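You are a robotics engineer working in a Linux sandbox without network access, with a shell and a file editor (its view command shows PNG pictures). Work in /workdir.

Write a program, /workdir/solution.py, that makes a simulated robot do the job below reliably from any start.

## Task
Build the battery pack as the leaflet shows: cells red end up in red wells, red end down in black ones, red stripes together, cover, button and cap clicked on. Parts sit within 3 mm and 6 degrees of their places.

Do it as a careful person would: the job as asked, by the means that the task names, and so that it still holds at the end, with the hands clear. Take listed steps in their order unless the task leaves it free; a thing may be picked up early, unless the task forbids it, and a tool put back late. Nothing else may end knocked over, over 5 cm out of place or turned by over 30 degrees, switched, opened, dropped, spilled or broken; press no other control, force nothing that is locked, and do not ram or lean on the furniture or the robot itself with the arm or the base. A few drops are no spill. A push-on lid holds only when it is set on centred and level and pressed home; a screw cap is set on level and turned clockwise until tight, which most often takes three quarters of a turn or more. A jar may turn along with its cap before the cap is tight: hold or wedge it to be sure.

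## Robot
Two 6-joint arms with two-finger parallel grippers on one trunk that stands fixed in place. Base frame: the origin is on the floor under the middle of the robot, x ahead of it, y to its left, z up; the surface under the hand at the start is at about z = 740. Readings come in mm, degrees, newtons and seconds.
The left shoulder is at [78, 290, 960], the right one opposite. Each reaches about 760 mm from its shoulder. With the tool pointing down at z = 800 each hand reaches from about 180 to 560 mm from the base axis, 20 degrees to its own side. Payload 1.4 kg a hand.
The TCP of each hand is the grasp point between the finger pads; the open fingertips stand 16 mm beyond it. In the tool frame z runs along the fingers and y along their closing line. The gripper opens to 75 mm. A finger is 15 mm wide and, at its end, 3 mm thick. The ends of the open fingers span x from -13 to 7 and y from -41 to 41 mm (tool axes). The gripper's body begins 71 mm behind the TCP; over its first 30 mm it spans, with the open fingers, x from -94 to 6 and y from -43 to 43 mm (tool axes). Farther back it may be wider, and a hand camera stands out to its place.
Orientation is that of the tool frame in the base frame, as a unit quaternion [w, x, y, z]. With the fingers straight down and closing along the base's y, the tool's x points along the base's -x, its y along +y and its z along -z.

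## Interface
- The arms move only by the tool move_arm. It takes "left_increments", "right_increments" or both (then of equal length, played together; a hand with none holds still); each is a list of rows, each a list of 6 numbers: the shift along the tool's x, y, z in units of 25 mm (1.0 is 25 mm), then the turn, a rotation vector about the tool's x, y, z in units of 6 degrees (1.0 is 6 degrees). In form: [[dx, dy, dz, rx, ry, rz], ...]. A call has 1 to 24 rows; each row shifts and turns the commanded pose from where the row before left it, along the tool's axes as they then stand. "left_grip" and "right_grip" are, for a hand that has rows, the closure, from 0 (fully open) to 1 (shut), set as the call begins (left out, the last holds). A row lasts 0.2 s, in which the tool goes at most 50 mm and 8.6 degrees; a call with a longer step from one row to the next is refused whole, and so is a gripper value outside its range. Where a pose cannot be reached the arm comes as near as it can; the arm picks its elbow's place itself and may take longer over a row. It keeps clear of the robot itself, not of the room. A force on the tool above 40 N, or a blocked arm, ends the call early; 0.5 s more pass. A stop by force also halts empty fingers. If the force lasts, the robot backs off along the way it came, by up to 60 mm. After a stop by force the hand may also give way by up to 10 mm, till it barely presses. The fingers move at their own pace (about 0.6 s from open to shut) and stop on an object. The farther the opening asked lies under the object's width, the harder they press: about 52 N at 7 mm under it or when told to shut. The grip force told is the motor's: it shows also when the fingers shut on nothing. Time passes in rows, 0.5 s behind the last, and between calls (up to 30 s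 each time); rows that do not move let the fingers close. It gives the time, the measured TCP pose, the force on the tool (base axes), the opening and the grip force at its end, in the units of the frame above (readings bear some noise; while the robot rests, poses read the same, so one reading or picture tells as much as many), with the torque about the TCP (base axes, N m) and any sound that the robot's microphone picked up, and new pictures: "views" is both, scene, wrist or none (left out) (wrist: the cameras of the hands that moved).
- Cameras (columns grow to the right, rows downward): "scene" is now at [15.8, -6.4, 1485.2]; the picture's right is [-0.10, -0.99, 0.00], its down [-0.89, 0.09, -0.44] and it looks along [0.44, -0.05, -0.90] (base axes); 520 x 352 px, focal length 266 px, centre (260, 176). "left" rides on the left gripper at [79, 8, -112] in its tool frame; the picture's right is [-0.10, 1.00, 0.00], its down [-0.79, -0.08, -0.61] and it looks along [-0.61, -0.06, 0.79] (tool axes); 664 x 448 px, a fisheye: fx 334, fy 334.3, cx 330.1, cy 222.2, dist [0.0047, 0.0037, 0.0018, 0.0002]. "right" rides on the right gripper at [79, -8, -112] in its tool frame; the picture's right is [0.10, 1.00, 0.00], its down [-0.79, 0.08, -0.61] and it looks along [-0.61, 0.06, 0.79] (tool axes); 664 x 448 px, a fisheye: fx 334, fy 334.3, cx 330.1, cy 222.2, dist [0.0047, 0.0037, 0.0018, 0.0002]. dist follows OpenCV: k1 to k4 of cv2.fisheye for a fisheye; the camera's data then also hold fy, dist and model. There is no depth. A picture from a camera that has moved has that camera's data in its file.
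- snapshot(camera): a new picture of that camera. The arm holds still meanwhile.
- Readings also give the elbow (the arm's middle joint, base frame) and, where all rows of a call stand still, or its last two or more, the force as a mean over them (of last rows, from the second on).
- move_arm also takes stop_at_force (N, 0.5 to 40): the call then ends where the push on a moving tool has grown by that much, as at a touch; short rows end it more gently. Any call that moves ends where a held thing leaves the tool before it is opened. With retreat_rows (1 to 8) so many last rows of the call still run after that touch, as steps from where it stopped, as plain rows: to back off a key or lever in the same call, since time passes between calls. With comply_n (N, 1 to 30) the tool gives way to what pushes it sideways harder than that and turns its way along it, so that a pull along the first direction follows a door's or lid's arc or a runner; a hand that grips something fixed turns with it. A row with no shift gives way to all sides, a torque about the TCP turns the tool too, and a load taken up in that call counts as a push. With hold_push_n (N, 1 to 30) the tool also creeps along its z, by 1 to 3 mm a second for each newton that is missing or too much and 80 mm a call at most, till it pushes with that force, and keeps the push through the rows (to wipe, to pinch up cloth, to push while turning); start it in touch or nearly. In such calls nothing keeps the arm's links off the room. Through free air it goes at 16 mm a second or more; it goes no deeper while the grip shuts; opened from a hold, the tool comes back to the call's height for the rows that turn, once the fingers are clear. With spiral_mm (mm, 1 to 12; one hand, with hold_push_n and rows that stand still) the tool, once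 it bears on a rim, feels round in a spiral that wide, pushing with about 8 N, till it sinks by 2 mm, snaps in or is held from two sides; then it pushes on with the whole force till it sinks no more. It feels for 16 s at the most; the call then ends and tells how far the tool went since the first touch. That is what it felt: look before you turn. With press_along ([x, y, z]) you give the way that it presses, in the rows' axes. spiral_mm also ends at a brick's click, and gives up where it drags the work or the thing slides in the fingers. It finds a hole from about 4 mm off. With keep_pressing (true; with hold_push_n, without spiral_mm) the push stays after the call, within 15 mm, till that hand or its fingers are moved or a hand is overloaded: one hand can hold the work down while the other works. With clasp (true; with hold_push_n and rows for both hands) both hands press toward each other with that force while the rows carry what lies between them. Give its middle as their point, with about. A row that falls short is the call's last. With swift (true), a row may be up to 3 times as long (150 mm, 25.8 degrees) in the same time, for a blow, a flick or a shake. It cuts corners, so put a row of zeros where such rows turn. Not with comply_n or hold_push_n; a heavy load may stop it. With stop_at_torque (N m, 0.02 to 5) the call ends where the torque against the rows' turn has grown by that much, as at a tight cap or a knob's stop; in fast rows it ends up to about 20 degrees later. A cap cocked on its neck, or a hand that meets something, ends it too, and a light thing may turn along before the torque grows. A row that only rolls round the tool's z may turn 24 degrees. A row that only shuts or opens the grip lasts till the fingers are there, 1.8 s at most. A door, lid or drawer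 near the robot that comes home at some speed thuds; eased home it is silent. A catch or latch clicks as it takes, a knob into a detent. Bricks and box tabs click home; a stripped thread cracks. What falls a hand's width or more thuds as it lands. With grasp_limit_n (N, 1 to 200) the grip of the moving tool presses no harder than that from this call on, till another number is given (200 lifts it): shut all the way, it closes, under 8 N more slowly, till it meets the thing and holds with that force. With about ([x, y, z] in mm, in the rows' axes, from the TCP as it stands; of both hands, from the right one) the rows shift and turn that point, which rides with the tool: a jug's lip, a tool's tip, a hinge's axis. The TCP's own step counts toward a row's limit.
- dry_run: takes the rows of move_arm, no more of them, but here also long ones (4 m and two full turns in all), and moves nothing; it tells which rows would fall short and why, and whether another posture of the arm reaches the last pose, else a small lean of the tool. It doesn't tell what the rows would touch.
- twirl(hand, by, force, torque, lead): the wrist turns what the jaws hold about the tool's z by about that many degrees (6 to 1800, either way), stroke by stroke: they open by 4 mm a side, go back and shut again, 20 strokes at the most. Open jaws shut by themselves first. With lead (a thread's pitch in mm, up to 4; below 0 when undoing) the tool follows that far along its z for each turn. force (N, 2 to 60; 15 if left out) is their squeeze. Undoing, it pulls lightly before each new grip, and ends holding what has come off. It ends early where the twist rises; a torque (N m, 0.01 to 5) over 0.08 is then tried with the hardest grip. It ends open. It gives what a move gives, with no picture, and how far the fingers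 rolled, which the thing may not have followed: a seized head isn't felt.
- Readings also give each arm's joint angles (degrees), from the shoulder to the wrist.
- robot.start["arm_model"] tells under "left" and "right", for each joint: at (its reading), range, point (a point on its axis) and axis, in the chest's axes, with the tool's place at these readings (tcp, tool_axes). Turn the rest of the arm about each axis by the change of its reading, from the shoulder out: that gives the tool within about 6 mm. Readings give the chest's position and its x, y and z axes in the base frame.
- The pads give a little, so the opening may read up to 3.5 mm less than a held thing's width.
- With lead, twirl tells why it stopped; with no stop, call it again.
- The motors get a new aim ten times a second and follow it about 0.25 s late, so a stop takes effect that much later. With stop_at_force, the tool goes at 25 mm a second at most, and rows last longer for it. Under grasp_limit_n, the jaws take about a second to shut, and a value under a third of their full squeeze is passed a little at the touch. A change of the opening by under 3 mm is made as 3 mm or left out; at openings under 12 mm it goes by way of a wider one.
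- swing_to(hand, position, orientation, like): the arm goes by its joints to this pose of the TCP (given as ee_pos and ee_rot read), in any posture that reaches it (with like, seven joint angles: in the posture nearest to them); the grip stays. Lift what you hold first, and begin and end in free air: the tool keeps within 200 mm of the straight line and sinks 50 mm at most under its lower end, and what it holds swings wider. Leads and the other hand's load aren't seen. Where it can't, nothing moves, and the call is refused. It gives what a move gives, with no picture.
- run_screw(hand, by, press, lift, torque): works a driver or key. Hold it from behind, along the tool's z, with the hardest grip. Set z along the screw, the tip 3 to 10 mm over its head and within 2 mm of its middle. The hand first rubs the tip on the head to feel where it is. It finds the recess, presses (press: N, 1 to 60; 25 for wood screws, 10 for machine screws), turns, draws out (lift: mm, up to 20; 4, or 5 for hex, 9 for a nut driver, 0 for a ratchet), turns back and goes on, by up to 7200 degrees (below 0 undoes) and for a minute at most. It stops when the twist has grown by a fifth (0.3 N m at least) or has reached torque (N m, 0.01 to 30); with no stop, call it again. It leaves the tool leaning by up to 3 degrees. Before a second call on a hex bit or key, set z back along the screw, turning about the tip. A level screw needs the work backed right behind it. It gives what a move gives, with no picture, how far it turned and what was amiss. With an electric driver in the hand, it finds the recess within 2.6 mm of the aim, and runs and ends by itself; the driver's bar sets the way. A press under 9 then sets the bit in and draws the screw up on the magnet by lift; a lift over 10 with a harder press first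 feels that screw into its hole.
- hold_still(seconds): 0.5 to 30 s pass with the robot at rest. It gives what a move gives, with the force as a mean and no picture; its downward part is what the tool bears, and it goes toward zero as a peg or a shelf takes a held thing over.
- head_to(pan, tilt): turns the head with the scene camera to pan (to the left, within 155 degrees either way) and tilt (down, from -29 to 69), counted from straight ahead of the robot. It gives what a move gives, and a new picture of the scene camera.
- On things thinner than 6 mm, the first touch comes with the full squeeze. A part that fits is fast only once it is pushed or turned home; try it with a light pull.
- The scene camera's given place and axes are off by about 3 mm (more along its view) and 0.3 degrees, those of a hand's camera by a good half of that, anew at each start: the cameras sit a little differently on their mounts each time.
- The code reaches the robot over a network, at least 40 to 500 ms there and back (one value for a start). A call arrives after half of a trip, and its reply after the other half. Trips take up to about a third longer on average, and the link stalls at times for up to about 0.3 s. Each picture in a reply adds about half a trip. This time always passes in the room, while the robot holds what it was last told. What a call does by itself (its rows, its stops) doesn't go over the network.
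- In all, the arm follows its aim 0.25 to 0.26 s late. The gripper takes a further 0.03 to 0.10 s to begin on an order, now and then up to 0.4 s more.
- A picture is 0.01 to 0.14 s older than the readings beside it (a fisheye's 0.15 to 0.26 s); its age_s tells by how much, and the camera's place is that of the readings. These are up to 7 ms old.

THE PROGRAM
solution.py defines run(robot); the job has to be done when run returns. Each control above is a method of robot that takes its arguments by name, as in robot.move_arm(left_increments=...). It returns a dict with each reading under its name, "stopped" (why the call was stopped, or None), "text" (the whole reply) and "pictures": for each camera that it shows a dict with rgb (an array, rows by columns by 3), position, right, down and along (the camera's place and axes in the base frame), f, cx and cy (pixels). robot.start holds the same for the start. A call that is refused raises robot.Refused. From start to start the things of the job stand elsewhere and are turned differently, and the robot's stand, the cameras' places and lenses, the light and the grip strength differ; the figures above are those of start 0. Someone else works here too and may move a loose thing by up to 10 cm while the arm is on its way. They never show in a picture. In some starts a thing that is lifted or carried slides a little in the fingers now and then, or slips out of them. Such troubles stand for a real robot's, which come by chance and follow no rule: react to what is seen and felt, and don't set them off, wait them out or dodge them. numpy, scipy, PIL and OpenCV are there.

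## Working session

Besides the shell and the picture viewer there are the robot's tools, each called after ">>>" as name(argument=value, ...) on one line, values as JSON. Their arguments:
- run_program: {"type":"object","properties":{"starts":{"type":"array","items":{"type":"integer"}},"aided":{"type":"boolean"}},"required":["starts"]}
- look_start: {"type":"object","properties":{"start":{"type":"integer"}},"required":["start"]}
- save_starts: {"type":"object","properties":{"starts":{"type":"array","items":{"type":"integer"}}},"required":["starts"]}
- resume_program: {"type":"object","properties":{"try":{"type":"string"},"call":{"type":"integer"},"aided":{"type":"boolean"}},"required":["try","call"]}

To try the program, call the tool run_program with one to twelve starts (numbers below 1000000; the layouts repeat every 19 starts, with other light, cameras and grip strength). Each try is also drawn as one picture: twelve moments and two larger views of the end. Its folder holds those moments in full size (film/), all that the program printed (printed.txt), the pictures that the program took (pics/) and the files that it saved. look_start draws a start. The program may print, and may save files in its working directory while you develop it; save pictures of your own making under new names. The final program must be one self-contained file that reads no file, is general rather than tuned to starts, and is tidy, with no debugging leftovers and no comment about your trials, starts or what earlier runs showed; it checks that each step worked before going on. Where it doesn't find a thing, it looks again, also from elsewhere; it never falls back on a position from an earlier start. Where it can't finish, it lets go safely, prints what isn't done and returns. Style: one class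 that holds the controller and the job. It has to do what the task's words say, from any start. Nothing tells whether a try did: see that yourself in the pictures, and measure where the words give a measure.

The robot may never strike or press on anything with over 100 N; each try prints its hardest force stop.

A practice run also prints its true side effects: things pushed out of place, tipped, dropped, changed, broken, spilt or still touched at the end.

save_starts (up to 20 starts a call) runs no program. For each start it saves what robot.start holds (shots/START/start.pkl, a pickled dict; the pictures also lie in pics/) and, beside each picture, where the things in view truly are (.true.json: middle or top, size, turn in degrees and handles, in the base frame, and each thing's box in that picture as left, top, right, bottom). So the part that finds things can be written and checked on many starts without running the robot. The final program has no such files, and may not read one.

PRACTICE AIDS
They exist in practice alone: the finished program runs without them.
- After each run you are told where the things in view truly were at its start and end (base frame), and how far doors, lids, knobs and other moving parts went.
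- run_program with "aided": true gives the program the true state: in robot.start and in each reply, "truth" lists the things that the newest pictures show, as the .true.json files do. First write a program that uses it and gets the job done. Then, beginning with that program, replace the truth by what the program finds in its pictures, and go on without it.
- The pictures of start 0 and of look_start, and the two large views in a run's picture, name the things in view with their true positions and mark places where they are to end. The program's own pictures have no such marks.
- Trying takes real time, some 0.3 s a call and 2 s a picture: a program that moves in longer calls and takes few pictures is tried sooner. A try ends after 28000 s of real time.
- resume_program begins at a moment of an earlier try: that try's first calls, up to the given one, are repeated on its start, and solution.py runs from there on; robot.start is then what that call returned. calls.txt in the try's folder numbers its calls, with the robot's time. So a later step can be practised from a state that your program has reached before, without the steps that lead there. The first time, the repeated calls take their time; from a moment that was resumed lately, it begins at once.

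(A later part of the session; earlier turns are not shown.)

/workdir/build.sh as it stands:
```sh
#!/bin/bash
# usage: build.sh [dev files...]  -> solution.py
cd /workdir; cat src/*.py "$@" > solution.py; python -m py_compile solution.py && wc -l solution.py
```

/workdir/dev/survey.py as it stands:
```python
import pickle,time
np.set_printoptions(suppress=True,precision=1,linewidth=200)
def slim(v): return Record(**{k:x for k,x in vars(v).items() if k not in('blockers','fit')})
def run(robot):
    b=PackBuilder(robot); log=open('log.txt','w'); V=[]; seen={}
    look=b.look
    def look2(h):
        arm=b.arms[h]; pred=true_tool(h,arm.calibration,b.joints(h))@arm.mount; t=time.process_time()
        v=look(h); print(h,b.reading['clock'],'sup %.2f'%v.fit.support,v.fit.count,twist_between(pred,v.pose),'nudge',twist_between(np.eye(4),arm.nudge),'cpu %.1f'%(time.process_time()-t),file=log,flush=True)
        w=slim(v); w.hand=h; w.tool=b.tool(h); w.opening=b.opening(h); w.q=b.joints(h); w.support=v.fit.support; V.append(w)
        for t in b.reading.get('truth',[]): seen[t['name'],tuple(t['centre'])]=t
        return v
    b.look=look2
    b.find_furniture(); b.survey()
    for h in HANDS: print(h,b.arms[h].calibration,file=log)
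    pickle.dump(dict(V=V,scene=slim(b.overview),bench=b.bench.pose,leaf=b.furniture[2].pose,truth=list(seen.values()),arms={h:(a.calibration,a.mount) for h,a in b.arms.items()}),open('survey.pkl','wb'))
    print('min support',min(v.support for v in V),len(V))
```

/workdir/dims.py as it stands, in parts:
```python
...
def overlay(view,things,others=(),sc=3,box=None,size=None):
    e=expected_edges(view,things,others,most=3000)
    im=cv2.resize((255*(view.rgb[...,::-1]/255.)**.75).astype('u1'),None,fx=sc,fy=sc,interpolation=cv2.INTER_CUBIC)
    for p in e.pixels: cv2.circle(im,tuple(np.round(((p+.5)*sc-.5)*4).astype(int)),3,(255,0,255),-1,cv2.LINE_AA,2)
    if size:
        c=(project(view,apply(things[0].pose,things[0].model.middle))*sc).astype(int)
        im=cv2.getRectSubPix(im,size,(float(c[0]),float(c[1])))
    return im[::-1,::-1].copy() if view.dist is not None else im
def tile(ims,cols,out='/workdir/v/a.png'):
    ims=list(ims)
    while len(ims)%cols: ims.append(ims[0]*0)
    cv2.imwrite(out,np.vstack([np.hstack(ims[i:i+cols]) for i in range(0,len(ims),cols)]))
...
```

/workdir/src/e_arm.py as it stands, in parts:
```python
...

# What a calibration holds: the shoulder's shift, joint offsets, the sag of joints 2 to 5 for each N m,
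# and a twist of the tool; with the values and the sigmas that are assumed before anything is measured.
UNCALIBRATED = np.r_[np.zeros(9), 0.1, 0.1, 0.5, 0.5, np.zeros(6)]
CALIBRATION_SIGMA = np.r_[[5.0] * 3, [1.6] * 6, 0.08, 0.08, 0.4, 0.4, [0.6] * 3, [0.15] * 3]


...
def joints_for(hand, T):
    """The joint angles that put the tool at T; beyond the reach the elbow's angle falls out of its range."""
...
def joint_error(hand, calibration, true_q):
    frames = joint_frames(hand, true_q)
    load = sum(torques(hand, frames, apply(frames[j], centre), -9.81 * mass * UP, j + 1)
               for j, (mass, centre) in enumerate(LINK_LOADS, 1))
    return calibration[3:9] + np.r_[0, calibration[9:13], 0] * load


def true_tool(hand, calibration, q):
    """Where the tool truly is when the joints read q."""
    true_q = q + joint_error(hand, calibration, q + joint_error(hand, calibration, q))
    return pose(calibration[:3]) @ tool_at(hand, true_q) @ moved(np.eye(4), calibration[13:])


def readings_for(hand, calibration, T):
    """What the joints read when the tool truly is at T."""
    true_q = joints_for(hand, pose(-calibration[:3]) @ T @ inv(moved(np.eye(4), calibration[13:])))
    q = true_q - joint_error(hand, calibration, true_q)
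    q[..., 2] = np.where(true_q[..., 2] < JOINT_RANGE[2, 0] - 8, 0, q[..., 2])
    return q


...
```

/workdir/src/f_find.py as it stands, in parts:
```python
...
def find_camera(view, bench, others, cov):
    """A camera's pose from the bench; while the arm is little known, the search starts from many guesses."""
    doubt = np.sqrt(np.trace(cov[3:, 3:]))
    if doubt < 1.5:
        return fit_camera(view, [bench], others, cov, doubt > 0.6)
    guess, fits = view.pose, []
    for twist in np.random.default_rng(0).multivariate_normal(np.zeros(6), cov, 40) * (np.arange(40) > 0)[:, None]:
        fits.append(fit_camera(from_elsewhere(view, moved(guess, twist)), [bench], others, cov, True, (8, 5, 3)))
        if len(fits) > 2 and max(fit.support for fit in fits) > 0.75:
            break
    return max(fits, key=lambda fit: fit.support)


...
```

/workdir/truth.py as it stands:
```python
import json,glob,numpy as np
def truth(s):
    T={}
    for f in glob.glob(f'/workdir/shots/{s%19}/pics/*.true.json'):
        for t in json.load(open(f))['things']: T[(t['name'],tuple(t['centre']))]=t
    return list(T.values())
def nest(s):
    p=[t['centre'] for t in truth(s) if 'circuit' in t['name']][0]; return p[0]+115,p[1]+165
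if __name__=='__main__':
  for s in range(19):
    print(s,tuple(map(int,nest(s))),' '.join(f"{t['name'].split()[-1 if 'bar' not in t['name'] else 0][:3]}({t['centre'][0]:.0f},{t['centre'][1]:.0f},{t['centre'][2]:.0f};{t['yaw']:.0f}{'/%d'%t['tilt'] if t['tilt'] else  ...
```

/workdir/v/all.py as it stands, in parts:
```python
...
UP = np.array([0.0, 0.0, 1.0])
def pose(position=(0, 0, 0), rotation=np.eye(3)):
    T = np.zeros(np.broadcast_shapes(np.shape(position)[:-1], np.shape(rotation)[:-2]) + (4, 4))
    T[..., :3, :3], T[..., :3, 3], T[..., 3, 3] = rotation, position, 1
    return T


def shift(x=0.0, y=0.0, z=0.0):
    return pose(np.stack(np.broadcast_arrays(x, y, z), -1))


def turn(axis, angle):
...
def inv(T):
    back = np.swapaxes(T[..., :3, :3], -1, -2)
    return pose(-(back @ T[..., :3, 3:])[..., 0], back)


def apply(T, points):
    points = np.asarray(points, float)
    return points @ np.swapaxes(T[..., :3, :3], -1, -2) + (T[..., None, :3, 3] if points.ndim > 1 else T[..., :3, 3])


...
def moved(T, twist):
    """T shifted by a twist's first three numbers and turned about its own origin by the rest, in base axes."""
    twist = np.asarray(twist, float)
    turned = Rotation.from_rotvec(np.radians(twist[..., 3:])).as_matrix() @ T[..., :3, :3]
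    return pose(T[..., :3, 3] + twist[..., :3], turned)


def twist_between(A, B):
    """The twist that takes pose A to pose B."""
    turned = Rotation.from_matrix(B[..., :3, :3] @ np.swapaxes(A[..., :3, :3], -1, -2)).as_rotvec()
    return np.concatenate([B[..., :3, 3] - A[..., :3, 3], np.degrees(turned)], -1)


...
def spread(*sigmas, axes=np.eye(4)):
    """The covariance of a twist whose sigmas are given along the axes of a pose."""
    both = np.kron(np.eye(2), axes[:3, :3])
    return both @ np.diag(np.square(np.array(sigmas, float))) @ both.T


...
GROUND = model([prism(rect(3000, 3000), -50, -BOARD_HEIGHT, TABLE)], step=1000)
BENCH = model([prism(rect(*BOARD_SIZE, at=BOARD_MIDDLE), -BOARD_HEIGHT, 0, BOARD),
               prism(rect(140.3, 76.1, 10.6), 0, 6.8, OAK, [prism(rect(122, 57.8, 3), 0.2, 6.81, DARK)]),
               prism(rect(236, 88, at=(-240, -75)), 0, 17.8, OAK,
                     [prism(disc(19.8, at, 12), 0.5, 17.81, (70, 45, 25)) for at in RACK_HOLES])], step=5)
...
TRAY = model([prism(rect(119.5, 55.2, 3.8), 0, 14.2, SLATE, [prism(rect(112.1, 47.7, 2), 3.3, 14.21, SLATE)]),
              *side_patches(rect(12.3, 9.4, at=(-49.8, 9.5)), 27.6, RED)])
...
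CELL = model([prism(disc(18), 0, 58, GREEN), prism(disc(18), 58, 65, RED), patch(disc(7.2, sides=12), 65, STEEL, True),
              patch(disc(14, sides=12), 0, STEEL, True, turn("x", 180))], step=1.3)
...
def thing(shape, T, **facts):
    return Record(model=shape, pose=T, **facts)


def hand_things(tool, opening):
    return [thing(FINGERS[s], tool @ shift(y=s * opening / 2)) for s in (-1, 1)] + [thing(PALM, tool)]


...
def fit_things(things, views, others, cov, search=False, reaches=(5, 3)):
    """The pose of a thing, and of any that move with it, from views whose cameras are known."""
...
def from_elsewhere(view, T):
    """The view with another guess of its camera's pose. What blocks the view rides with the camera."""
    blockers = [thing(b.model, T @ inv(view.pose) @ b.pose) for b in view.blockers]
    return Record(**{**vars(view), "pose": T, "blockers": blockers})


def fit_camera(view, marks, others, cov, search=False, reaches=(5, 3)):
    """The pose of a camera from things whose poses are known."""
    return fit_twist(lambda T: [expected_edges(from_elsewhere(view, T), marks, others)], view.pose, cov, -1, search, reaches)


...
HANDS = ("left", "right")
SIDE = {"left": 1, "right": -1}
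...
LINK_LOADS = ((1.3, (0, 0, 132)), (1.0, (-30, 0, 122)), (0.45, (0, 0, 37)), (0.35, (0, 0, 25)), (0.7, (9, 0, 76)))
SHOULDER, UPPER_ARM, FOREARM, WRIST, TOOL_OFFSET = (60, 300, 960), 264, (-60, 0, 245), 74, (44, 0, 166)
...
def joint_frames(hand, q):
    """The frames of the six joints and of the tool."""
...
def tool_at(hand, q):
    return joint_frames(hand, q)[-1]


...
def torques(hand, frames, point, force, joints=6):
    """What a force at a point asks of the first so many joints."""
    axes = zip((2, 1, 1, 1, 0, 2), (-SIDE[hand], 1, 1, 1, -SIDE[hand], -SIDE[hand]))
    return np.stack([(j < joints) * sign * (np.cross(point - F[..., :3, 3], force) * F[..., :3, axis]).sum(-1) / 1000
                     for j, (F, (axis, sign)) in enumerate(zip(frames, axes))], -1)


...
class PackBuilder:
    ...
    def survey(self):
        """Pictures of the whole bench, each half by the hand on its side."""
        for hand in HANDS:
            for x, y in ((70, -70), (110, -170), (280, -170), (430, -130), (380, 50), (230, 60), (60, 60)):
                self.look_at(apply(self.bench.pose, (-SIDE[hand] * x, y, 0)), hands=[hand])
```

```bash
cd /workdir; ls runs; ls runs/008_start2; time python cal.py 008_start2 008_start1 008_start10; cat em.py | head -80
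```

```text
002_start1
003_start10
004_start12
004_start5
005_start8
006_start8
007_start8
008_start1
008_start10
008_start2
calls.txt
film
film.png
log.txt
pics
printed.txt
solution.py
survey.pkl
008_start2 bench err [ 0.76 -3.15 -1.89] -89.96
left [11.98 -4.73 -4.21 -0.04 -0.65  0.12  2.39  0.38 -1.08  0.03  0.09  0.59  0.52]
  sup 0.80>0.80 res [-0.8  0.4 -0.3  0.4 -0.1  0.1] sd [0.8 0.5 0.6] dq [-0.  -0.3  0.7 -0.4  0.4  0.1] dir [ 1  1 -1  1 -1  1] q [21 48 46 84 90 -9]
  sup 0.80>0.80 res [ 0.7 -0.6 -0.2  0.3  0.  -0.2] sd [0.8 0.5 0.5] dq [ 0.1  0.3 -0.4  0.2  0.3  0. ] dir [-1 -1  1 -1 -1  1] q [17 36 72 79 88  8]
  sup 0.58>0.80 res [ 1.6  0.1  0.4 -0.3  0.1 -0. ] sd [1.2 0.8 0.7] dq [ 0.   0.5 -0.7  0.4 -0.3 -0.1] dir [-1 -1  1 -1  1 -1] q [-11  34  76  78  90  -4]
  sup 0.53>0.77 res [ 0.4 -0.2  0.  -0.6 -0.1 -0.1] sd [0.6 0.7 0.9] dq [ 0.   0.2 -0.3  0.3 -0.6 -0.1] dir [-1  1 -1 -1 -1 -1] q [-31  40  63  75  90 -13]
  sup 0.55>0.73 res [-0.5  0.6  0.5 -0.2 -0.2  0. ] sd [0.5 0.8 0.7] dq [-0.2 -0.2  0.1 -0.  -0.3 -0. ] dir [ 1  1  1 -1 -1  1] q [-19  40  64  53  86  -8]
  sup 0.83>0.83 res [-0.3  0.7 -0.2 -0.1 -0.2 -0. ] sd [0.5 0.7 0.4] dq [-0.1 -0.2  0.3 -0.3 -0.2 -0.1] dir [ 1 -1  1 -1  1  1] q [-2 36 72 49 89  0]
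  sup 0.85>0.85 res [-1.   0.1 -1.4  0.3 -0.3  0. ] sd [0.6 0.3 0.7] dq [ 0.1 -0.5  1.  -0.8  0.4 -0. ] dir [ 1  1 -1  1  1  1] q [18 41 62 54 93 10]
right [-4.23 -1.1  -4.58 -0.96 -1.18 -0.41 -0.58 -1.63 -1.74  0.1   0.04  0.43  0.53]
  sup 0.76>0.76 res [-1.1  0.4 -0.8 -0.4 -0.2 -0. ] sd [0.9 0.5 0.8] dq [ 0.2 -0.4  1.1 -0.5  0.5  0.1] dir [ 1  1 -1  1 -1  1] q [39 55 32 81 90  0]
  sup 0.78>0.79 res [-0.   0.6 -1.5 -0.6 -0.1 -0.2] sd [0.7 1.  0.7] dq [ 0.1  0.3 -0.   0.1  0.5  0.3] dir [ 1 -1  1  1  1  1] q [42 47 51 85 91 22]
  sup 0.77>0.77 res [ 0.3  0.9  0.1 -0.2  0.3  0.1] sd [1.  0.8 1. ] dq [ 0.2  0.3 -0.3  0.3  0.1  0.1] dir [-1 -1  1 -1  1 -1] q [21 22 89 70 91 12]
  sup 0.73>0.86 res [ 0.5  1.3  1.   0.4 -0.1 -0. ] sd [0.8 0.6 1.2] dq [ 0.1  0.  -0.3  0.2 -0.4  0.1] dir [-1  1 -1  1  1 -1] q [-4 28 81 72 92  0]
  sup 0.45>0.80 res [ 0.5 -1.4  0.8  0.7 -0.3  0.1] sd [1.4 1.4 0.9] dq [-0.3 -0.1 -0.  -0.1 -0.7 -0.1] dir [ 1  1 -1 -1  1  1] q [ 4 36 71 54 92  4]
  sup 0.79>0.84 res [-0.3 -0.4  0.8  0.2 -0.3  0.1] sd [0.7 0.6 0.4] dq [-0.  -0.5  0.6 -0.5 -0.1 -0.1] dir [ 1  1 -1  1  1  1] q [20 46 53 62 95 12]
  sup 0.72>0.71 res [-0.3 -1.  -1.2 -0.2 -0.3  0.2] sd [0.5 0.4 0.5] dq [ 0.  -0.4  1.  -0.8  0.2 -0.3] dir [ 1  1  1 -1  1  1] q [ 38  50  53  50 102  20]
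008_start1 bench err [ 0.04 -2.77 -1.22] -89.79
left [-14.25  -3.27  -8.66   0.27  -0.75  -1.87  -1.41   1.58   2.85   0.02   0.09   0.6    0.6 ]
  sup 0.79>0.80 res [ 0.2  0.  -0.6  0.1 -0.1 -0. ] sd [0.7 0.4 0.4] dq [ 0.   0.   0.1 -0.1  0.1 -0. ] dir [ 1  1 -1  1 -1  1] q [33 36 71 82 88 15]
  sup 0.77>0.77 res [ 0.2 -0.   0.2  0.3 -0.   0.1] sd [0.7 0.5 0.5] dq [-0.   0.1 -0.1  0.2  0.2  0.1] dir [ 1 -1  1 -1 -1 -1] q [ 36  16 102  75  86  11]
  sup 0.77>0.78 res [ 0.4  1.   0.5 -0.3  0.  -0.2] sd [1.2 0.9 0.7] dq [-0.1  0.1 -0.2  0.2 -0.2 -0.4] dir [-1 -1  1 -1  1 -1] q [ -5   5 116  73  88  -4]
  sup 0.81>0.81 res [ 1.4  1.  -1.2 -0.4 -0.1 -0.2] sd [0.7 0.7 0.8] dq [ 0.   0.4 -0.4  0.  -0.4 -0.2] dir [-1  1 -1  1  1 -1] q [-34  25  90  79  91 -16]
  sup 0.76>0.78 res [-4.4 -3.   2.1  0.4 -0.5  0.4] sd [0.9 1.  0.7] dq [ 0.1 -1.8  2.3 -1.1  0.2  0.6] dir [ 1  1 -1  1 -1  1] q [-16  42  60  82  89 -10]
  sup 0.83>0.85 res [-0.8  0.5 -0.3 -0.  -0.2  0. ] sd [1.2 0.9 0.4] dq [-0.1 -0.4  0.6 -0.4 -0.  -0. ] dir [ 1 -1  1 -1 -1  1] q [ 4 41 63 80 89 -1]
  sup 0.81>0.81 res [-1.2 -0.6 -1.1  0.  -0.2  0. ] sd [0.9 0.4 0.7] dq [ 0.2 -0.3  0.6 -0.5  0.2  0.2] dir [ 1 -1  1 -1  1  1] q [27 34 73 66 91 11]
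right [-11.24  -3.77  -5.05  -0.37  -0.27  -1.68  -1.49  -1.     0.22   0.02   0.1    0.72   0.68]
  sup 0.77>0.78 res [-1.4  0.3 -2.3 -0.3 -0.3 -0.1] sd [0.8 0.5 0.7] dq [ 0.2 -0.2  0.7 -0.6  0.4  0.2] dir [ 1  1 -1 -1 -1  1] q [46 31 75 72 90 22]
  sup 0.78>0.79 res [-1.1  0.8 -2.3 -0.5 -0.3 -0.1] sd [0.8 0.7 0.6] dq [ 0.2  0.1  0.4 -0.3  0.5  0.4] dir [ 1 -1  1  1 -1 -1] q [49 29 84 80 87 20]
  sup 0.78>0.80 res [-0.7 -0.2 -0.2  0.2 -0.1 -0. ] sd [1.2 0.6 0.8] dq [-0.  -0.2  0.2 -0.2 -0.2 -0. ] dir [-1 -1  1 -1  1 -1] q [ 19   6 114  74  89   7]
  sup 0.86>0.87 res [-0.9 -1.3 -2.2  0.7 -0.6  0.2] sd [1.  0.7 1.2] dq [-0.3 -0.2  0.5 -0.7 -0.8 -0.6] dir [-1  1 -1  1  1 -1] q [-18  16 102  76  92  -6]
  sup 0.74>0.75 res [ 1.4 -2.7 -1.4  0.7 -0.3  0.1] sd [1.9 2.  1.6] dq [-0.4  0.3 -0.3 -0.2 -0.7 -0.5] dir [ 1  1 -1  1 -1  1] q [-3 36 69 78 92 -1]
  sup 0.72>0.73 res [ 1.1  1.   4.9 -0.5  0.4 -0.3] sd [1.1 0.7 0.5] dq [ 0.1  0.9 -2.5  2.1  0.4  0.3] dir [ 1  1 -1  1 -1  1] q [17 43 57 83 91  8]
  sup 0.77>0.78 res [-0.6 -0.2 -1.6 -0.  -0.2  0.1] sd [0.7 0.4 0.5] dq [ 0.1 -0.4  1.  -0.8  0.1 -0.1] dir [ 1  1 -1 -1  1  1] q [38 46 52 75 94 19]
008_start10 bench err [-8.23 -4.63  1.99] -90.02
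left [ 0.97 -2.33 -0.11 -0.04 -0.54 -0.08  1.87 -0.12  2.84  0.02  0.1   0.8   0.86]
  sup 0.73>0.73 res [-1.  -0.3 -0.7  0.4 -0.4  0. ] sd [0.8 0.4 0.4] dq [ 0.1 -0.2  0.4 -0.3  0.5  0.3] dir [ 1  1 -1  1 -1  1] q [27 28 82 79 88 12]
  sup 0.75>0.76 res [-0.4 -0.7 -0.5  0.6 -0.2  0.1] sd [0.7 0.5 0.5] dq [ 0.2  0.   0.1 -0.   0.6  0.4] dir [ 1 -1  1 -1 -1 -1] q [ 29   7 113  70  87   8]
  sup 0.80>0.81 res [-0.5  0.3 -0.5 -0.3 -0.4 -0.2] sd [0.8 0.8 0.6] dq [-0.1 -0.2  0.1 -0.2 -0.4 -0.3] dir [-1 -1  1 -1  1 -1] q [-19   3 116  70  91 -10]
  sup 0.70>0.77 res [ 0.3  1.  -2.  -0.8 -0.5 -0.1] sd [0.7 0.7 0.8] dq [-0.1  0.3 -0.1 -0.1 -0.9 -0.4] dir [-1  1 -1  1  1 -1] q [-42  29  83  77  94 -20]
  sup 0.80>0.84 res [-1.1  1.1  0.1 -0.4 -0.3  0.1] sd [1.5 1.6 1.1] dq [-0.3 -0.2  0.3 -0.1 -0.5 -0.2] dir [ 1  1 -1  1 -1  1] q [-23  41  60  77  91 -13]
  sup 0.81>0.81 res [-0.7  1.3  0.3 -0.2 -0.1 -0. ] sd [1.2 0.8 0.3] dq [-0.2 -0.2  0.2 -0.1 -0.2 -0.2] dir [ 1 -1  1 -1 -1  1] q [-2 34 72 72 90 -4]
  sup 0.73>0.74 res [-1.6 -0.3 -0.8  0.4 -0.5 -0. ] sd [1.4 0.4 0.5] dq [ 0.2 -0.6  1.  -0.7  0.6  0.2] dir [ 1  1 -1  1 -1  1] q [22 42 58 78 90  8]
right [-0.19 -2.28 -0.92 -0.73 -0.41 -0.84  2.9  -0.33 -1.31  0.09  0.07  0.58  0.72]
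  sup 0.71>0.71 res [-1.4  0.5 -0.9 -0.4 -0.2 -0.2] sd [1.2 0.5 0.6] dq [ 0.2 -0.1  0.4 -0.1  0.4  0.4] dir [ 1  1 -1  1 -1  1] q [51 39 62 78 90 24]
  sup 0.82>0.83 res [-0.6  0.8 -2.3 -0.7 -0.2 -0.1] sd [0.8 0.7 0.5] dq [0.1 0.3 0.1 0.  0.6 0.4] dir [ 1 -1  1  1 -1  1] q [56 35 74 78 86 26]
  sup 0.78>0.79 res [-0.4 -0.2 -0.9 -0.2  0.1  0.2] sd [1.3 0.7 1. ] dq [ 0.1  0.1  0.2 -0.1  0.1 -0. ] dir [-1 -1  1 -1  1 -1] q [ 33   7 112  69  87  14]
  sup 0.48>0.91 res [-1.1  0.6 -0.6  0.6 -0.7 -0.1] sd [1.  0.6 1.1] dq [-0.  -0.5  0.4 -0.5 -0.7 -0.1] dir [-1  1 -1  1  1 -1] q [ -8   9 110  69  91  -2]
  sup 0.48>0.74 res [-0.3  0.2  1.9  0.3 -0.4 -0.1] sd [1.8 1.6 1.3] dq [-0.  -0.3 -0.1  0.  -0.3  0. ] dir [ 1  1 -1  1 -1  1] q [ 3 31 77 70 90  3]
  sup 0.69>0.69 res [-1.2 -0.7  1.4  0.1 -0.4  0. ] sd [1.  0.6 0.5] dq [ 0.  -0.7  0.6 -0.4  0.  -0. ] dir [ 1  1 -1  1 -1  1] q [23 43 57 78 90 13]
  sup 0.72>0.73 res [-1.  -0.2 -0.7 -0.  -0.3  0.1] sd [0.7 0.4 0.5] dq [ 0.1 -0.6  1.2 -0.8  0.2 -0. ] dir [ 1  1 -1 -1  1  1] q [43 52 40 75 94 23]
import pickle,numpy as np,sys
from kin import *
from scipy.optimize import least_squares
np.set_printoptions(suppress=True,linewidth=200,precision=2)
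def torq(h,q):
    p,R,F=fk(h,q,frames=True)
    ms=[(1,(F[1][0]+F[2][0])/2,1.3),(2,(F[2][0]+F[3][0])/2,1.0),(3,(F[3][0]+F[4][0])/2,.45),(4,F[4][0]+R[:,2]*25,.35),(5,p+R@[-35,0,-90],.7)]
    return np.array([sum(np.cross(c-F[j][0],[0,0,-9.81*m])@F[j][1] for k,c,m in ms if k>=j)/1000 for j in range(6)])
for run in ('004_start12','004_start5'):
    V=[v for v in pickle.load(open(run+'_V.pkl','rb')) if v['n']>80]
    for v in V:
        v['tau']=torq(v['h'],v['q']); p,R=fk(v['h'],v['q']); v['mp']=R.T@(v['ck']-p); v['mR']=R.T@v['Rk']
    for h in('left','right'): print(h,np.mean([v['mp'] for v in V if v['h']==h],0),Rot.from_matrix([v['mR'] for v in V if v['h']==h]).mean().as_rotvec(degrees=True))
    def f(x,split=False):
        g=x[:4]; out=[]
        for v in V:
            y=x[4:28] if v['h']=='left' else x[28:]
            p,R=fk(v['h'],v['q']+y[:6]+y[6:12]*v['tau']+y[18:24]*np.tanh(v['tau']/.1))
            c=p+R@(v['mp']+y[12:15]);Rc=R@Rot.from_rotvec(y[15:18],degrees=True).as_matrix()@v['mR']
            G=rot('z',g[2]); o=np.array([400,0,752.]); ct=G@(v['c']-o)*(1+g[3]/100)+o+[g[0],g[1],0]
            out.append(np.r_[ct-c,Rot.from_matrix(G@v['R']@Rc.T).as_rotvec(degrees=True)])
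        out=np.array(out)
        if split: return out
        s=np.r_[[3]*6,[1]*6,[2]*3,[.25]*3,[BL]*6]
        return np.r_[(out/[.7,.7,.7,.15,.15,.15]).ravel(),x[4:]/np.r_[s,s]]
    for BL in (1e-4,1):
        s=least_squares(f,np.zeros(52),loss='soft_l1'); x=s.x
        print(run,'gauge',x[:4]);print(x[4:28].reshape(4,6));print(x[28:].reshape(4,6));r=f(x,True);print('rms',r.std(0),'max',abs(r).max(0))
    print('tau range',np.min([v['tau'] for v in V],0),np.max([v['tau'] for v in V],0))
    V=pickle.load(open(run+'_V.pkl','rb'));g=x[:4];G=rot('z',g[2]); o=np.array([400,0,752.])
    for v in V: v['c']=G@(v['c']-o)*(1+g[3]/100)+o+[g[0],g[1],0]; v['R']=G@v['R']
    pickle.dump(V,open(run+'_W.pkl','wb'))
    V=[v for v in pickle.load(open(run+'_V.pkl','rb')) if v['n']>80]
    for v,rr in zip(V,r): print(v['h'][0],v['n'],v['c'].round(),rr)
real	0m10.818s
user	0m10.135s
sys	0m1.121s
```

```bash
cd /workdir; cat > cal2.py <<'E'
from lib import *
from scipy.optimize import least_squares
import os
np.set_printoptions(suppress=True,precision=2,linewidth=200)
def load(run):
    if os.path.exists(f'v/{run}.cal'): return pickle.load(open(f'v/{run}.cal','rb'))
    D=pickle.load(open(f'runs/{run}/survey.pkl','rb')); b=D['bench']; s=int(run.split('start')[1])
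    b=shift(*nest(s),752)@turn('z',-90)
    bench=thing(BENCH,b); oth=[thing(GROUND,b),thing(TRAY,b)]; out=[]
    for v in D['V']:
        v.blockers=hand_things(v.tool,v.opening)
        f=max([fit_camera(from_elsewhere(v,b@inv(D['bench'])@v.pose),[bench],oth,spread(6,6,6,1.5,1.5,1.5),se,(8,5,3,3)) for se in(0,1)],key=lambda f:f.support)
        out.append(Record(h=v.hand,q=v.q,cam=f.pose,info=f.information,mount=D['arms'][v.hand][1],sup=f.support))
    pickle.dump(out,open(f'v/{run}.cal','wb')); return out
def load_t(hand,true_q):
    frames = joint_frames(hand, true_q)
    return sum(torques(hand, frames, apply(frames[j], centre), -9.81 * mass * UP, j + 1) for j, (mass, centre) in enumerate(LINK_LOADS, 1))
def pred(h,x,q,mount):
    tq=q
    for _ in range(3): t=load_t(h,tq); tq=q+x[6:12]+x[12:18]*t+x[18:24]*np.tanh(t/.05)+x[30:36]*(q-q.mean(0))/100
    S=pose(np.multiply(SHOULDER,(1,SIDE[h],1)))
    return moved(S,x[:6])@inv(S)@tool_at(h,tq)@moved(np.eye(4),x[24:30])@mount
X0=np.zeros(36); X0[13:17]=.1,.1,.5,.5
base=np.r_[[.5]*3,[1e-3]*3,[1.6]*6,1e-3,.08,.08,.4,.4,1e-3,[1e-3]*6,[.6]*3,[.15]*3,[1e-3]*6]
def var(**k):
    s=base.copy()
    if 'shift' in k: s[:3]=10
    if 'tilt' in k: s[3:5]=2
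    if 'back' in k: s[22:24]=.5
    if 'tool' in k: s[24:27]=4;s[27:30]=2
    if 'gain' in k: s[30:36]=2
    return s
if __name__=='__main__':
  for name in ('','shift','tilt','shift tilt','back','tool','gain'):
    sig=var(**{n:1 for n in name.split()}); print('==',name); tot=0
    for run in sys.argv[1:]:
        D=load(run)
        for h in HANDS:
            V=[v for v in D if v.h==h]; q=np.array([v.q for v in V]); cam=np.array([v.cam for v in V])
            L=np.array([np.linalg.cholesky(np.linalg.inv(np.linalg.inv(v.info+1e-6*np.eye(6))+spread(.4,.4,.4,.1,.1,.1))).T for v in V])
            r=lambda x: twist_between(pred(h,X0+x*sig,q,V[0].mount),cam)
            s=least_squares(lambda x: np.r_[np.einsum('nij,nj->ni',L,r(x)).ravel(),x],np.zeros(36),loss='soft_l1',f_scale=2); x=X0+s.x*sig; tot+=s.cost
            print(run[4:],h[0],'cost %.0f'%s.cost,r(s.x).std(0),x[sig!=base])
    print('total',tot)
E
time python cal2.py 008_start2 008_start1 008_start10
```

```text
== 
start2 l cost 82 [0.75 0.72 0.63 0.34 0.15 0.09] []
start2 r cost 67 [0.85 1.49 1.21 0.37 0.2  0.11] []
start1 l cost 84 [2.2  1.55 1.11 0.27 0.2  0.21] []
start1 r cost 105 [1.22 2.15 2.71 0.47 0.28 0.16] []
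start10 l cost 89 [0.96 0.75 0.66 0.41 0.13 0.08] []
start10 r cost 98 [0.65 0.73 1.46 0.35 0.24 0.13] []
total 525.1509690935882
== shift
start2 l cost 38 [0.86 0.67 0.66 0.35 0.15 0.09] [13.05 -2.1  -8.23]
start2 r cost 60 [0.67 1.17 1.09 0.4  0.18 0.12] [-3.63  2.32 -5.08]
start1 l cost 36 [1.78 1.39 1.14 0.27 0.18 0.21] [-12.98   0.5   -7.76]
start1 r cost 66 [1.42 1.77 2.72 0.49 0.28 0.17] [-11.49  -0.08  -4.07]
start10 l cost 51 [0.53 1.15 0.72 0.4  0.13 0.08] [10.66  1.94 -1.36]
start10 r cost 67 [0.52 0.65 1.48 0.32 0.24 0.13] [10.1   1.23 -1.74]
total 318.36149031787306
== tilt
start2 l cost 57 [0.85 1.29 0.78 0.08 0.15 0.1 ] [ 0.07 -1.27]
start2 r cost 21 [0.9  1.11 0.69 0.12 0.14 0.1 ] [-0.36 -1.41]
start1 l cost 81 [2.34 1.54 1.02 0.26 0.22 0.21] [ 0.06 -0.35]
start1 r cost 77 [1.08 1.87 2.34 0.36 0.26 0.17] [-0.16 -1.05]
start10 l cost 47 [1.33 0.44 0.32 0.07 0.14 0.08] [ 0.03 -1.5 ]
start10 r cost 46 [0.71 0.9  0.54 0.13 0.15 0.13] [-0.12 -1.45]
total 328.99775381179893
== shift tilt
start2 l cost 15 [0.87 0.37 0.6  0.08 0.16 0.1 ] [12.83 -1.45 -8.68  0.16 -1.14]
start2 r cost 14 [0.53 0.91 0.7  0.14 0.12 0.09] [-3.37  0.54 -4.86 -0.24 -1.51]
start1 l cost 31 [1.89 1.41 1.07 0.26 0.2  0.21] [-13.22   0.81  -8.87   0.02  -0.49]
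start1 r cost 31 [1.22 1.49 2.3  0.34 0.25 0.17] [-12.39  -0.6   -7.94  -0.06  -1.23]
start10 l cost 11 [0.88 0.41 0.32 0.07 0.16 0.08] [ 9.67  2.5  -2.98  0.05 -1.45]
start10 r cost 15 [0.51 0.54 0.45 0.11 0.14 0.13] [ 9.56  1.03 -4.86 -0.23 -1.38]
total 116.46219327244278
== back
start2 l cost 82 [0.75 0.72 0.63 0.34 0.14 0.09] [-0.03 -0.01]
start2 r cost 67 [0.85 1.49 1.21 0.36 0.21 0.11] [ 0.05 -0.02]
start1 l cost 83 [2.2  1.55 1.11 0.26 0.22 0.21] [0.22 0.04]
start1 r cost 103 [1.24 2.08 2.69 0.43 0.27 0.17] [ 0.28 -0.04]
start10 l cost 46 [1.14 0.27 0.41 0.14 0.18 0.17] [1.5  0.15]
start10 r cost 87 [0.48 0.75 1.47 0.25 0.25 0.12] [0.9  0.09]
total 468.7871746292281
== tool
start2 l cost 63 [0.35 1.17 0.61 0.26 0.1  0.08] [-9.05 -1.98 -2.79  0.1  -2.    0.9 ]
start2 r cost 55 [0.68 1.36 1.26 0.34 0.15 0.09] [-2.94  1.46 -3.07  0.06 -1.53 -1.13]
start1 l cost 70 [1.58 1.56 1.28 0.26 0.16 0.21] [ 9.74 -1.07  2.39 -0.05 -0.45 -1.7 ]
start1 r cost 91 [1.71 2.42 2.89 0.44 0.36 0.16] [ 4.31  0.56  2.03 -0.07 -1.28  0.13]
start10 l cost 30 [1.31 0.45 0.43 0.14 0.18 0.1 ] [-19.73   1.21  -1.91  -0.42  -2.98  -1.76]
start10 r cost 43 [0.65 1.03 1.57 0.17 0.12 0.14] [-18.18  -3.82  -3.78   1.31  -3.14  -0.62]
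total 351.3142970489733
== gain
start2 l cost 65 [0.86 0.68 0.64 0.36 0.11 0.21] [-1.73 -1.17  0.29  0.34  0.72 -3.41]
start2 r cost 60 [0.98 1.53 1.14 0.36 0.25 0.14] [ 0.15  2.4  -0.63 -0.17  1.03 -0.45]
start1 l cost 73 [2.42 1.85 1.11 0.26 0.28 0.24] [ 1.47 -1.22 -1.31 -0.89 -0.24  3.78]
start1 r cost 81 [1.01 1.75 2.35 0.35 0.19 0.17] [ 2.28 -1.96 -0.95  2.05 -0.3   5.76]
start10 l cost 60 [0.81 0.93 0.6  0.29 0.21 0.07] [ -1.56  -1.51   0.28   1.45 -23.85  -2.57]
start10 r cost 85 [0.62 0.73 1.66 0.4  0.26 0.13] [-1.55  0.15  0.68  3.76 -4.47 -3.56]
total 423.1581111122573
real	1m4.485s
user	1m3.852s
sys	0m0.987s
```

```bash
cd /workdir; cat > t.py <<'E'
from cal2 import *
for s in (0,1,2,10):
    st=pickle.load(open(f'shots/{s}/start.pkl','rb')); print(s,st['chest position'],st['chest axes'],st['arm_model']['left']['joints'][0] if 'joints' in st['arm_model']['left'] else str(st['arm_model']['left'])[:300])
ims=[]
run='008_start10'; D=pickle.load(open(f'runs/{run}/survey.pkl','rb')); C=load(run); b=shift(*nest(10),752)@turn('z',-90)
for k in (1,2,3,5):
    v=D['V'][k]; v.pose=C[k].cam; v.blockers=hand_things(v.pose@inv(C[k].mount),v.opening)
    ims.append(overlay(v,[thing(BENCH,b)],[thing(GROUND,b)],sc=1.5))
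tile(ims,2)
E
python t.py
```

```text
0 [0.1, -0.1, 960.0] [[1.0, 0.0004, 0.0], [-0.0004, 1.0, 0.0], [0.0, 0.0, 1.0]] {'at': [28.73, 11.76, 0.0, 94.61, 73.8, 89.73, 28.66], 'range': [[-148.0, 173.0], [-88.0, 118.0], [0.0, 0.0], [2.0, 175.0], [-88.0, 88.0], [2.0, 178.0], [-118.0, 118.0]], 'point': [[60.0, 300.0, -40.9], [77.5, 290.4, 0.0], [77.5, 290.4, 0.0], [124.7, 264.5, 258.5], [345.7, 143.4, 247.0], [380.1, 124
1 [-0.0, 0.1, 960.1] [[1.0, 0.0004, 0.0], [-0.0004, 1.0, 0.0], [0.0, 0.0, 1.0]] {'at': [6.01, 17.29, 0.0, 87.88, 76.02, 90.2, 5.98], 'range': [[-148.0, 173.0], [-88.0, 118.0], [0.0, 0.0], [2.0, 175.0], [-88.0, 88.0], [2.0, 178.0], [-118.0, 118.0]], 'point': [[60.0, 300.0, -40.9], [79.9, 297.9, 0.0], [79.9, 297.9, 0.0], [157.9, 289.7, 252.1], [408.7, 263.3, 245.9], [446.4, 259.3
2 [-0.1, -0.1, 960.0] [[1.0, 0.0, 0.0], [0.0, 1.0, 0.0], [0.0, 0.0, 1.0]] {'at': [-44.37, 3.69, 0.0, 104.24, 71.89, 90.75, -44.37], 'range': [[-148.0, 173.0], [-88.0, 118.0], [0.0, 0.0], [2.0, 175.0], [-88.0, 88.0], [2.0, 178.0], [-118.0, 118.0]], 'point': [[60.0, 300.0, -40.9], [74.3, 314.0, 0.0], [74.3, 314.0, 0.0], [86.4, 325.8, 263.5], [266.3, 501.8, 245.1], [294.7, 5
10 [0.1, 0.2, 959.8] [[1.0, 0.0004, 0.0], [-0.0004, 1.0, 0.0], [0.0, 0.0, 1.0]] {'at': [8.4, 3.04, 0.0, 104.37, 72.52, 89.69, 8.44], 'range': [[-148.0, 173.0], [-88.0, 118.0], [0.0, 0.0], [2.0, 175.0], [-88.0, 88.0], [2.0, 178.0], [-118.0, 118.0]], 'point': [[60.0, 300.0, -40.9], [79.8, 297.1, 0.0], [79.8, 297.1, 0.0], [93.6, 295.0, 263.6], [342.7, 258.3, 247.6], [381.8, 252.5,
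```

View /workdir/v/a.png

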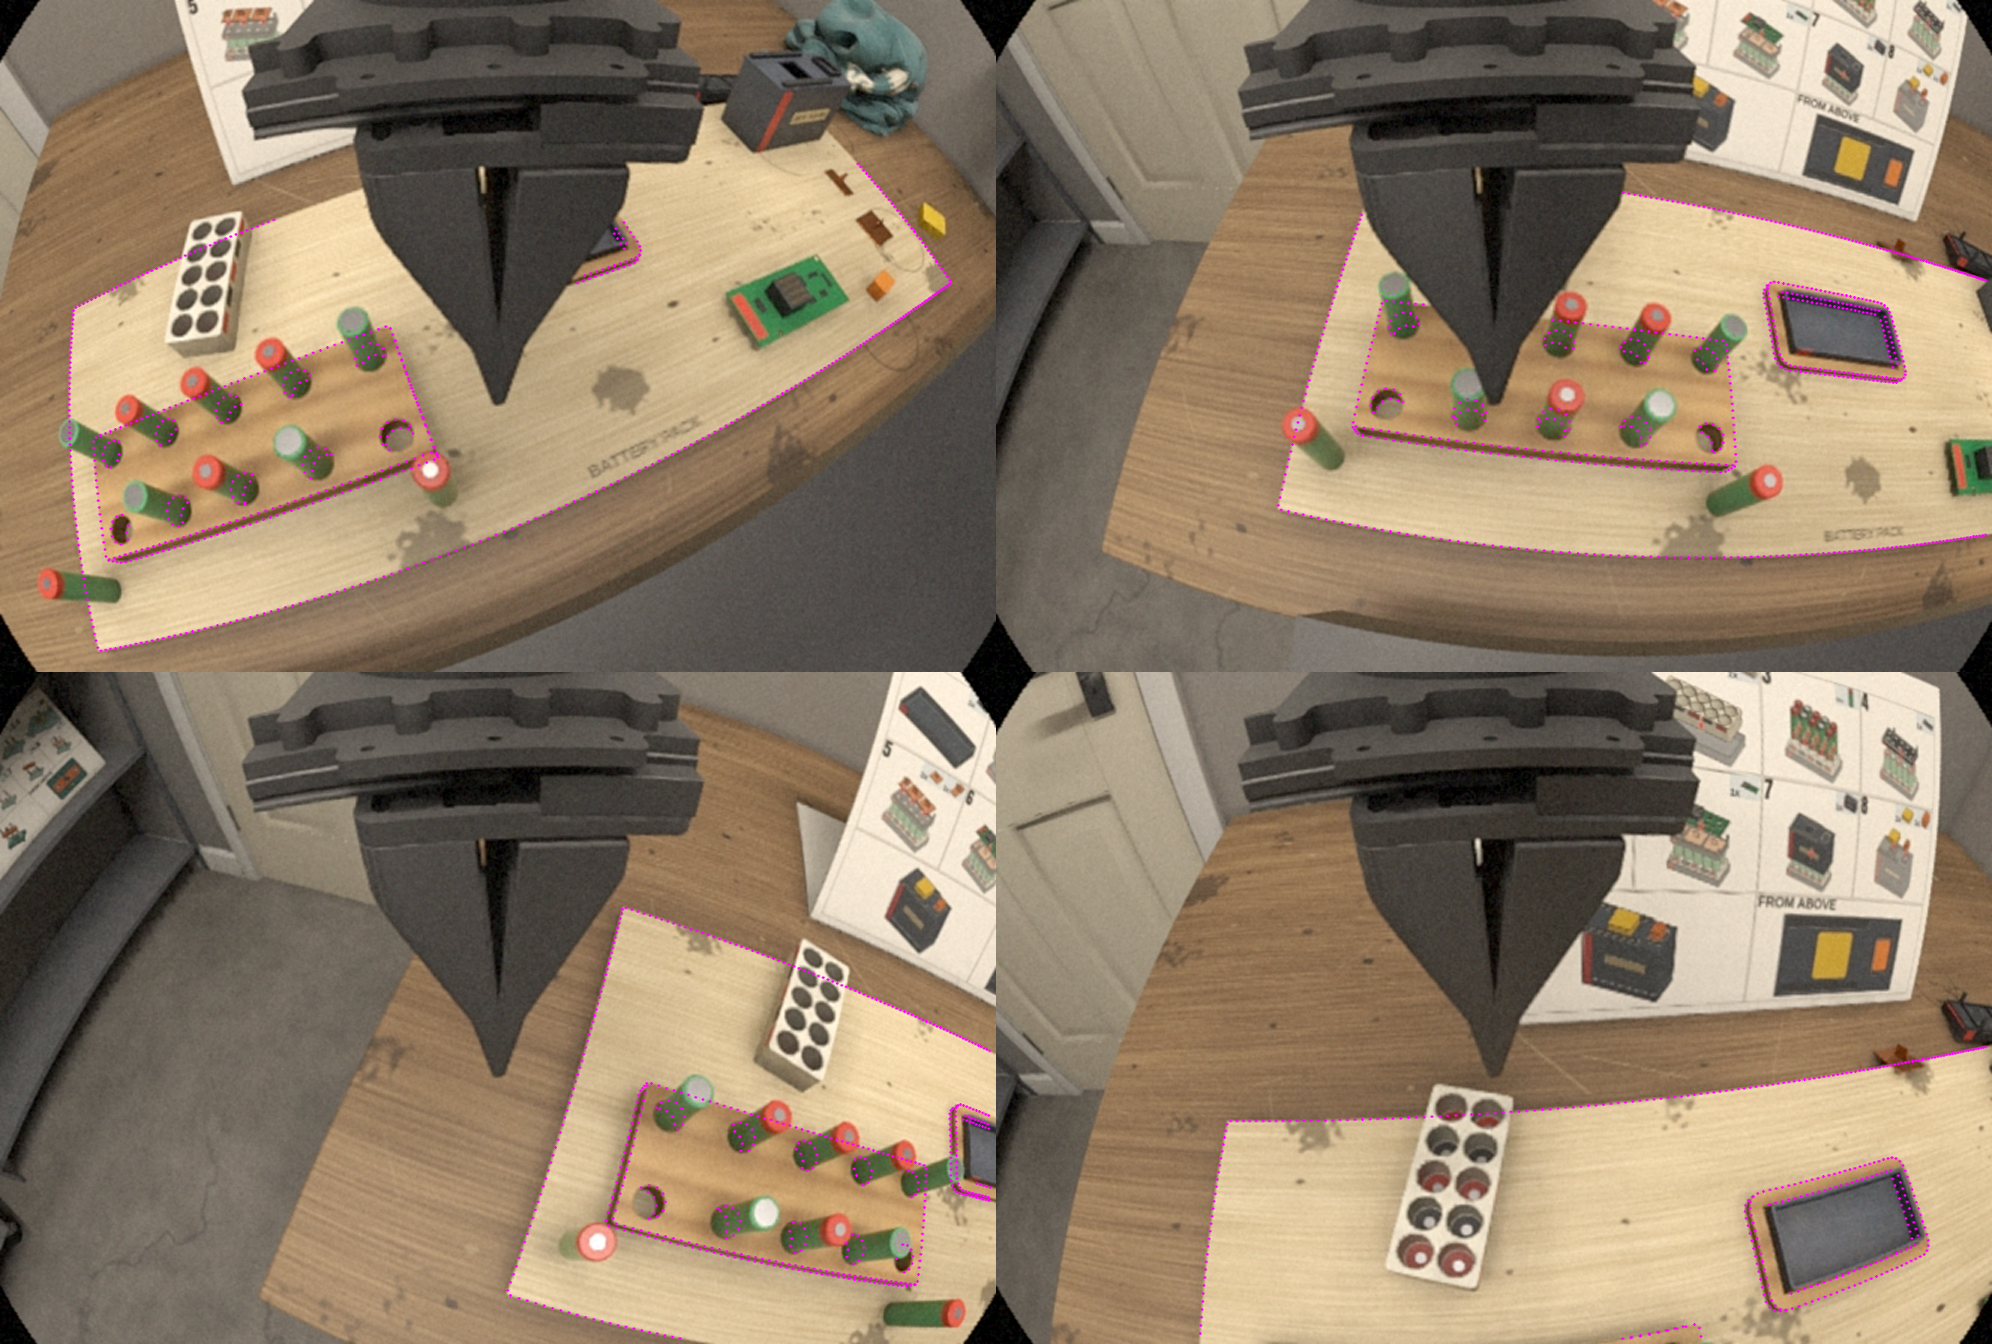

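```bash
cd /workdir; cat > t.py <<'E'
from cal2 import *
for run in ('008_start10','008_start2','008_start1'):
    s=int(run.split('start')[1]); D=pickle.load(open(f'runs/{run}/survey.pkl','rb')); C=load(run); b=shift(*nest(s),752)@turn('z',-90)
    for v,c in zip(D['V'],C): v.pose=c.cam; v.blockers=hand_things(v.pose@inv(c.mount),v.opening)
    if s==10: print(D['truth'][:3], len(D['truth']))
    cells={}
    for t in D['truth']:
        if 'cell' in t['name'] and t['size'][2]>60: cells[t['name']]=t
    out=[]
    for t in cells.values():
        best=None
        for flip in (0,180):
            T=pose(t['centre'])@turn('x',flip)@shift(z=-32.5)
            f=fit_things([thing(CELL,T)],D['V'],[thing(BENCH,b)],spread(2,2,2,2,2,.01))
            if best is None or f.support>best[0].support: best=f,T,flip
        f,T,flip=best; k=0 if flip else 65
        out.append(np.r_[apply(f.pose,(0,0,k))-apply(T,(0,0,k)),apply(f.pose,(0,0,65-k))-apply(T,(0,0,65-k)),f.support,flip])
    print(run); print(np.array(out))
E
python t.py
```

```text
[{'name': 'cell cradle', 'centre': [450.0, 338.0, 764.0], 'size': [112.0, 48.0, 25.0], 'yaw': -15.0, 'tilt': 0, 'foot_top_z': [752.0, 777.0]}, {'name': 'lithium cell', 'centre': [246.0, 221.0, 784.0], 'size': [18.0, 18.0, 65.0], 'yaw': 151.0, 'tilt': 0, 'foot_top_z': [752.0, 817.0]}, {'name': 'lithium cell', 'centre': [338.0, 234.0, 784.0], 'size': [18.0, 18.0, 65.0], 'yaw': -90.0, 'tilt': 180, 'foot_top_z': [752.0, 817.0]}] 16
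008_start10
[[ -0.18  -0.02  -0.1   -0.09   1.02  -0.09   0.73 180.  ]]
008_start2
[[ -0.37  -0.01   0.47  -0.24   0.66   0.47   0.72 180.  ]]
008_start1
[[  0.     0.2   -0.13  -0.29   0.46  -0.13   0.81 180.  ]]
```

```bash
cd /workdir; sed -i "s/cells\[t\['name'\]\]=t/cells[tuple(np.round(np.array(t['centre'])\/8))]=t/; s/'cell' in t/'lithium' in t/" t.py; python t.py | tail -n +2
```

```text
008_start10
[[  0.02   0.13   0.38   0.02   0.28   0.38   0.84   0.  ]
 [ -0.06   0.06   0.13  -0.19  -0.23   0.13   0.76 180.  ]
 [ -0.04   0.14   0.2    0.1    0.07   0.2    0.77 180.  ]
 [ -0.09   0.08  -0.21  -0.14   0.34  -0.21   0.79   0.  ]
 [  0.12   0.06  -0.1    0.19  -0.45  -0.09   0.79   0.  ]
 [ -0.09   0.06  -0.08  -0.12   0.53  -0.07   0.79   0.  ]
 [  0.05  -0.05  -0.23   0.4    0.44  -0.23   0.73 180.  ]
 [ -0.12   0.03  -0.03   0.08   0.9   -0.02   0.76   0.  ]
 [ -0.09  -0.05   0.39   0.17   0.94   0.4    0.81   0.  ]
 [ -0.18  -0.02  -0.1   -0.09   1.02  -0.09   0.73 180.  ]]
008_start2
[[  0.14   0.22  -0.38  -0.03   0.27  -0.38   0.83   0.  ]
 [ -0.3    0.09   0.04   0.29   0.05   0.04   0.8  180.  ]
 [  0.07   0.16  -0.37  -0.33   0.61  -0.37   0.76 180.  ]
 [ -0.22   0.14  -0.01  -0.25   0.4   -0.01   0.8    0.  ]
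 [  0.16   0.19  -0.16  -0.08  -0.01  -0.16   0.76   0.  ]
 [ -0.33   0.12   0.03  -0.03   0.74   0.03   0.77   0.  ]
 [  0.11   0.15  -0.48   0.01  -0.01  -0.48   0.71 180.  ]
 [ -0.37  -0.04   0.1   -0.12   0.     0.1    0.73   0.  ]
 [  0.     0.47  -0.15   0.1    1.07  -0.15   0.81   0.  ]
 [ -0.37  -0.01   0.47  -0.24   0.66   0.47   0.72 180.  ]]
008_start1
[[ -0.03  -0.22   0.52  -0.15   0.5    0.53   0.88   0.  ]
 [ -0.35  -0.08   0.28  -0.2    0.12   0.28   0.77 180.  ]
 [  0.07   0.16  -0.18  -0.26  -0.18  -0.18   0.83 180.  ]
 [ -0.33  -0.15   0.17   0.14   0.76   0.18   0.78   0.  ]
 [  0.13   0.2   -0.25   0.05  -0.21  -0.25   0.8    0.  ]
 [ -0.61  -0.35   0.35   0.19  -0.24   0.36   0.79   0.  ]
 [  0.03   0.21   0.11   0.51   0.63   0.11   0.74 180.  ]
 [ -0.14   0.09  -0.12   0.15   0.58  -0.12   0.85   0.  ]
 [  0.12   0.11   0.17   0.4    0.5    0.17   0.84   0.  ]
 [  0.     0.2   -0.13  -0.29   0.46  -0.13   0.81 180.  ]]
```

```bash
cd /workdir; python - <<'E'
import re
p='src/e_arm.py'; s=open(p).read()
s=s.replace('''# What a calibration holds: the shoulder's shift, joint offsets, the sag of joints 2 to 5 for each N m,
# and a twist of the tool; with the values and the sigmas that are assumed before anything is measured.
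UNCALIBRATED = np.r_[np.zeros(9), 0.1, 0.1, 0.5, 0.5, np.zeros(6)]
CALIBRATION_SIGMA = np.r_[[5.0] * 3, [1.6] * 6, 0.08, 0.08, 0.4, 0.4, [0.6] * 3, [0.15] * 3]
''','''# What a calibration holds: a twist of the shoulder, joint offsets, the sag of joints 2 to 5 for each N m,
# and a twist of the tool; with the values and the sigmas that are assumed before anything is measured.
UNCALIBRATED = np.r_[0, 0, -4, 0, -1, 0, np.zeros(6), 0.1, 0.1, 0.5, 0.5, np.zeros(6)]
CALIBRATION_SIGMA = np.r_[10, 5, 5, 0.5, 0.8, 0.1, [1.6] * 6, 0.08, 0.08, 0.4, 0.4, [0.6] * 3, [0.15] * 3]
''')
s=s.replace('''    return calibration[3:9] + np.r_[0, calibration[9:13], 0] * load
''','''    return calibration[6:12] + np.r_[0, calibration[12:16], 0] * load


def shoulder_error(hand, calibration):
    shoulder = pose(np.multiply(SHOULDER, (1, SIDE[hand], 1)))
    return moved(shoulder, calibration[:6]) @ inv(shoulder)
''')
s=s.replace("return pose(calibration[:3]) @ tool_at(hand, true_q) @ moved(np.eye(4), calibration[13:])","return shoulder_error(hand, calibration) @ tool_at(hand, true_q) @ moved(np.eye(4), calibration[16:])")
s=s.replace("joints_for(hand, pose(-calibration[:3]) @ T @ inv(moved(np.eye(4), calibration[13:])))","joints_for(hand, inv(shoulder_error(hand, calibration)) @ T @ inv(moved(np.eye(4), calibration[16:])))")
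open(p,'w').write(s)
p='src/f_find.py'; s=open(p).read()
s=s.replace('''    if doubt < 1.5:
        return fit_camera(view, [bench], others, cov, doubt > 0.6)
''','''    if doubt < 1.5:
        fit = fit_camera(view, [bench], others, cov, doubt > 0.6)
        if fit.support > 0.68:
            return fit
        wider = fit_camera(view, [bench], others, cov + spread(2, 2, 2, 0.5, 0.5, 0.5), True, (8, 5, 3))
        return wider if wider.support > fit.support + 0.05 else fit
''')
open(p,'w').write(s)
E
./build.sh dev/survey.py
```

```text
982 solution.py
```

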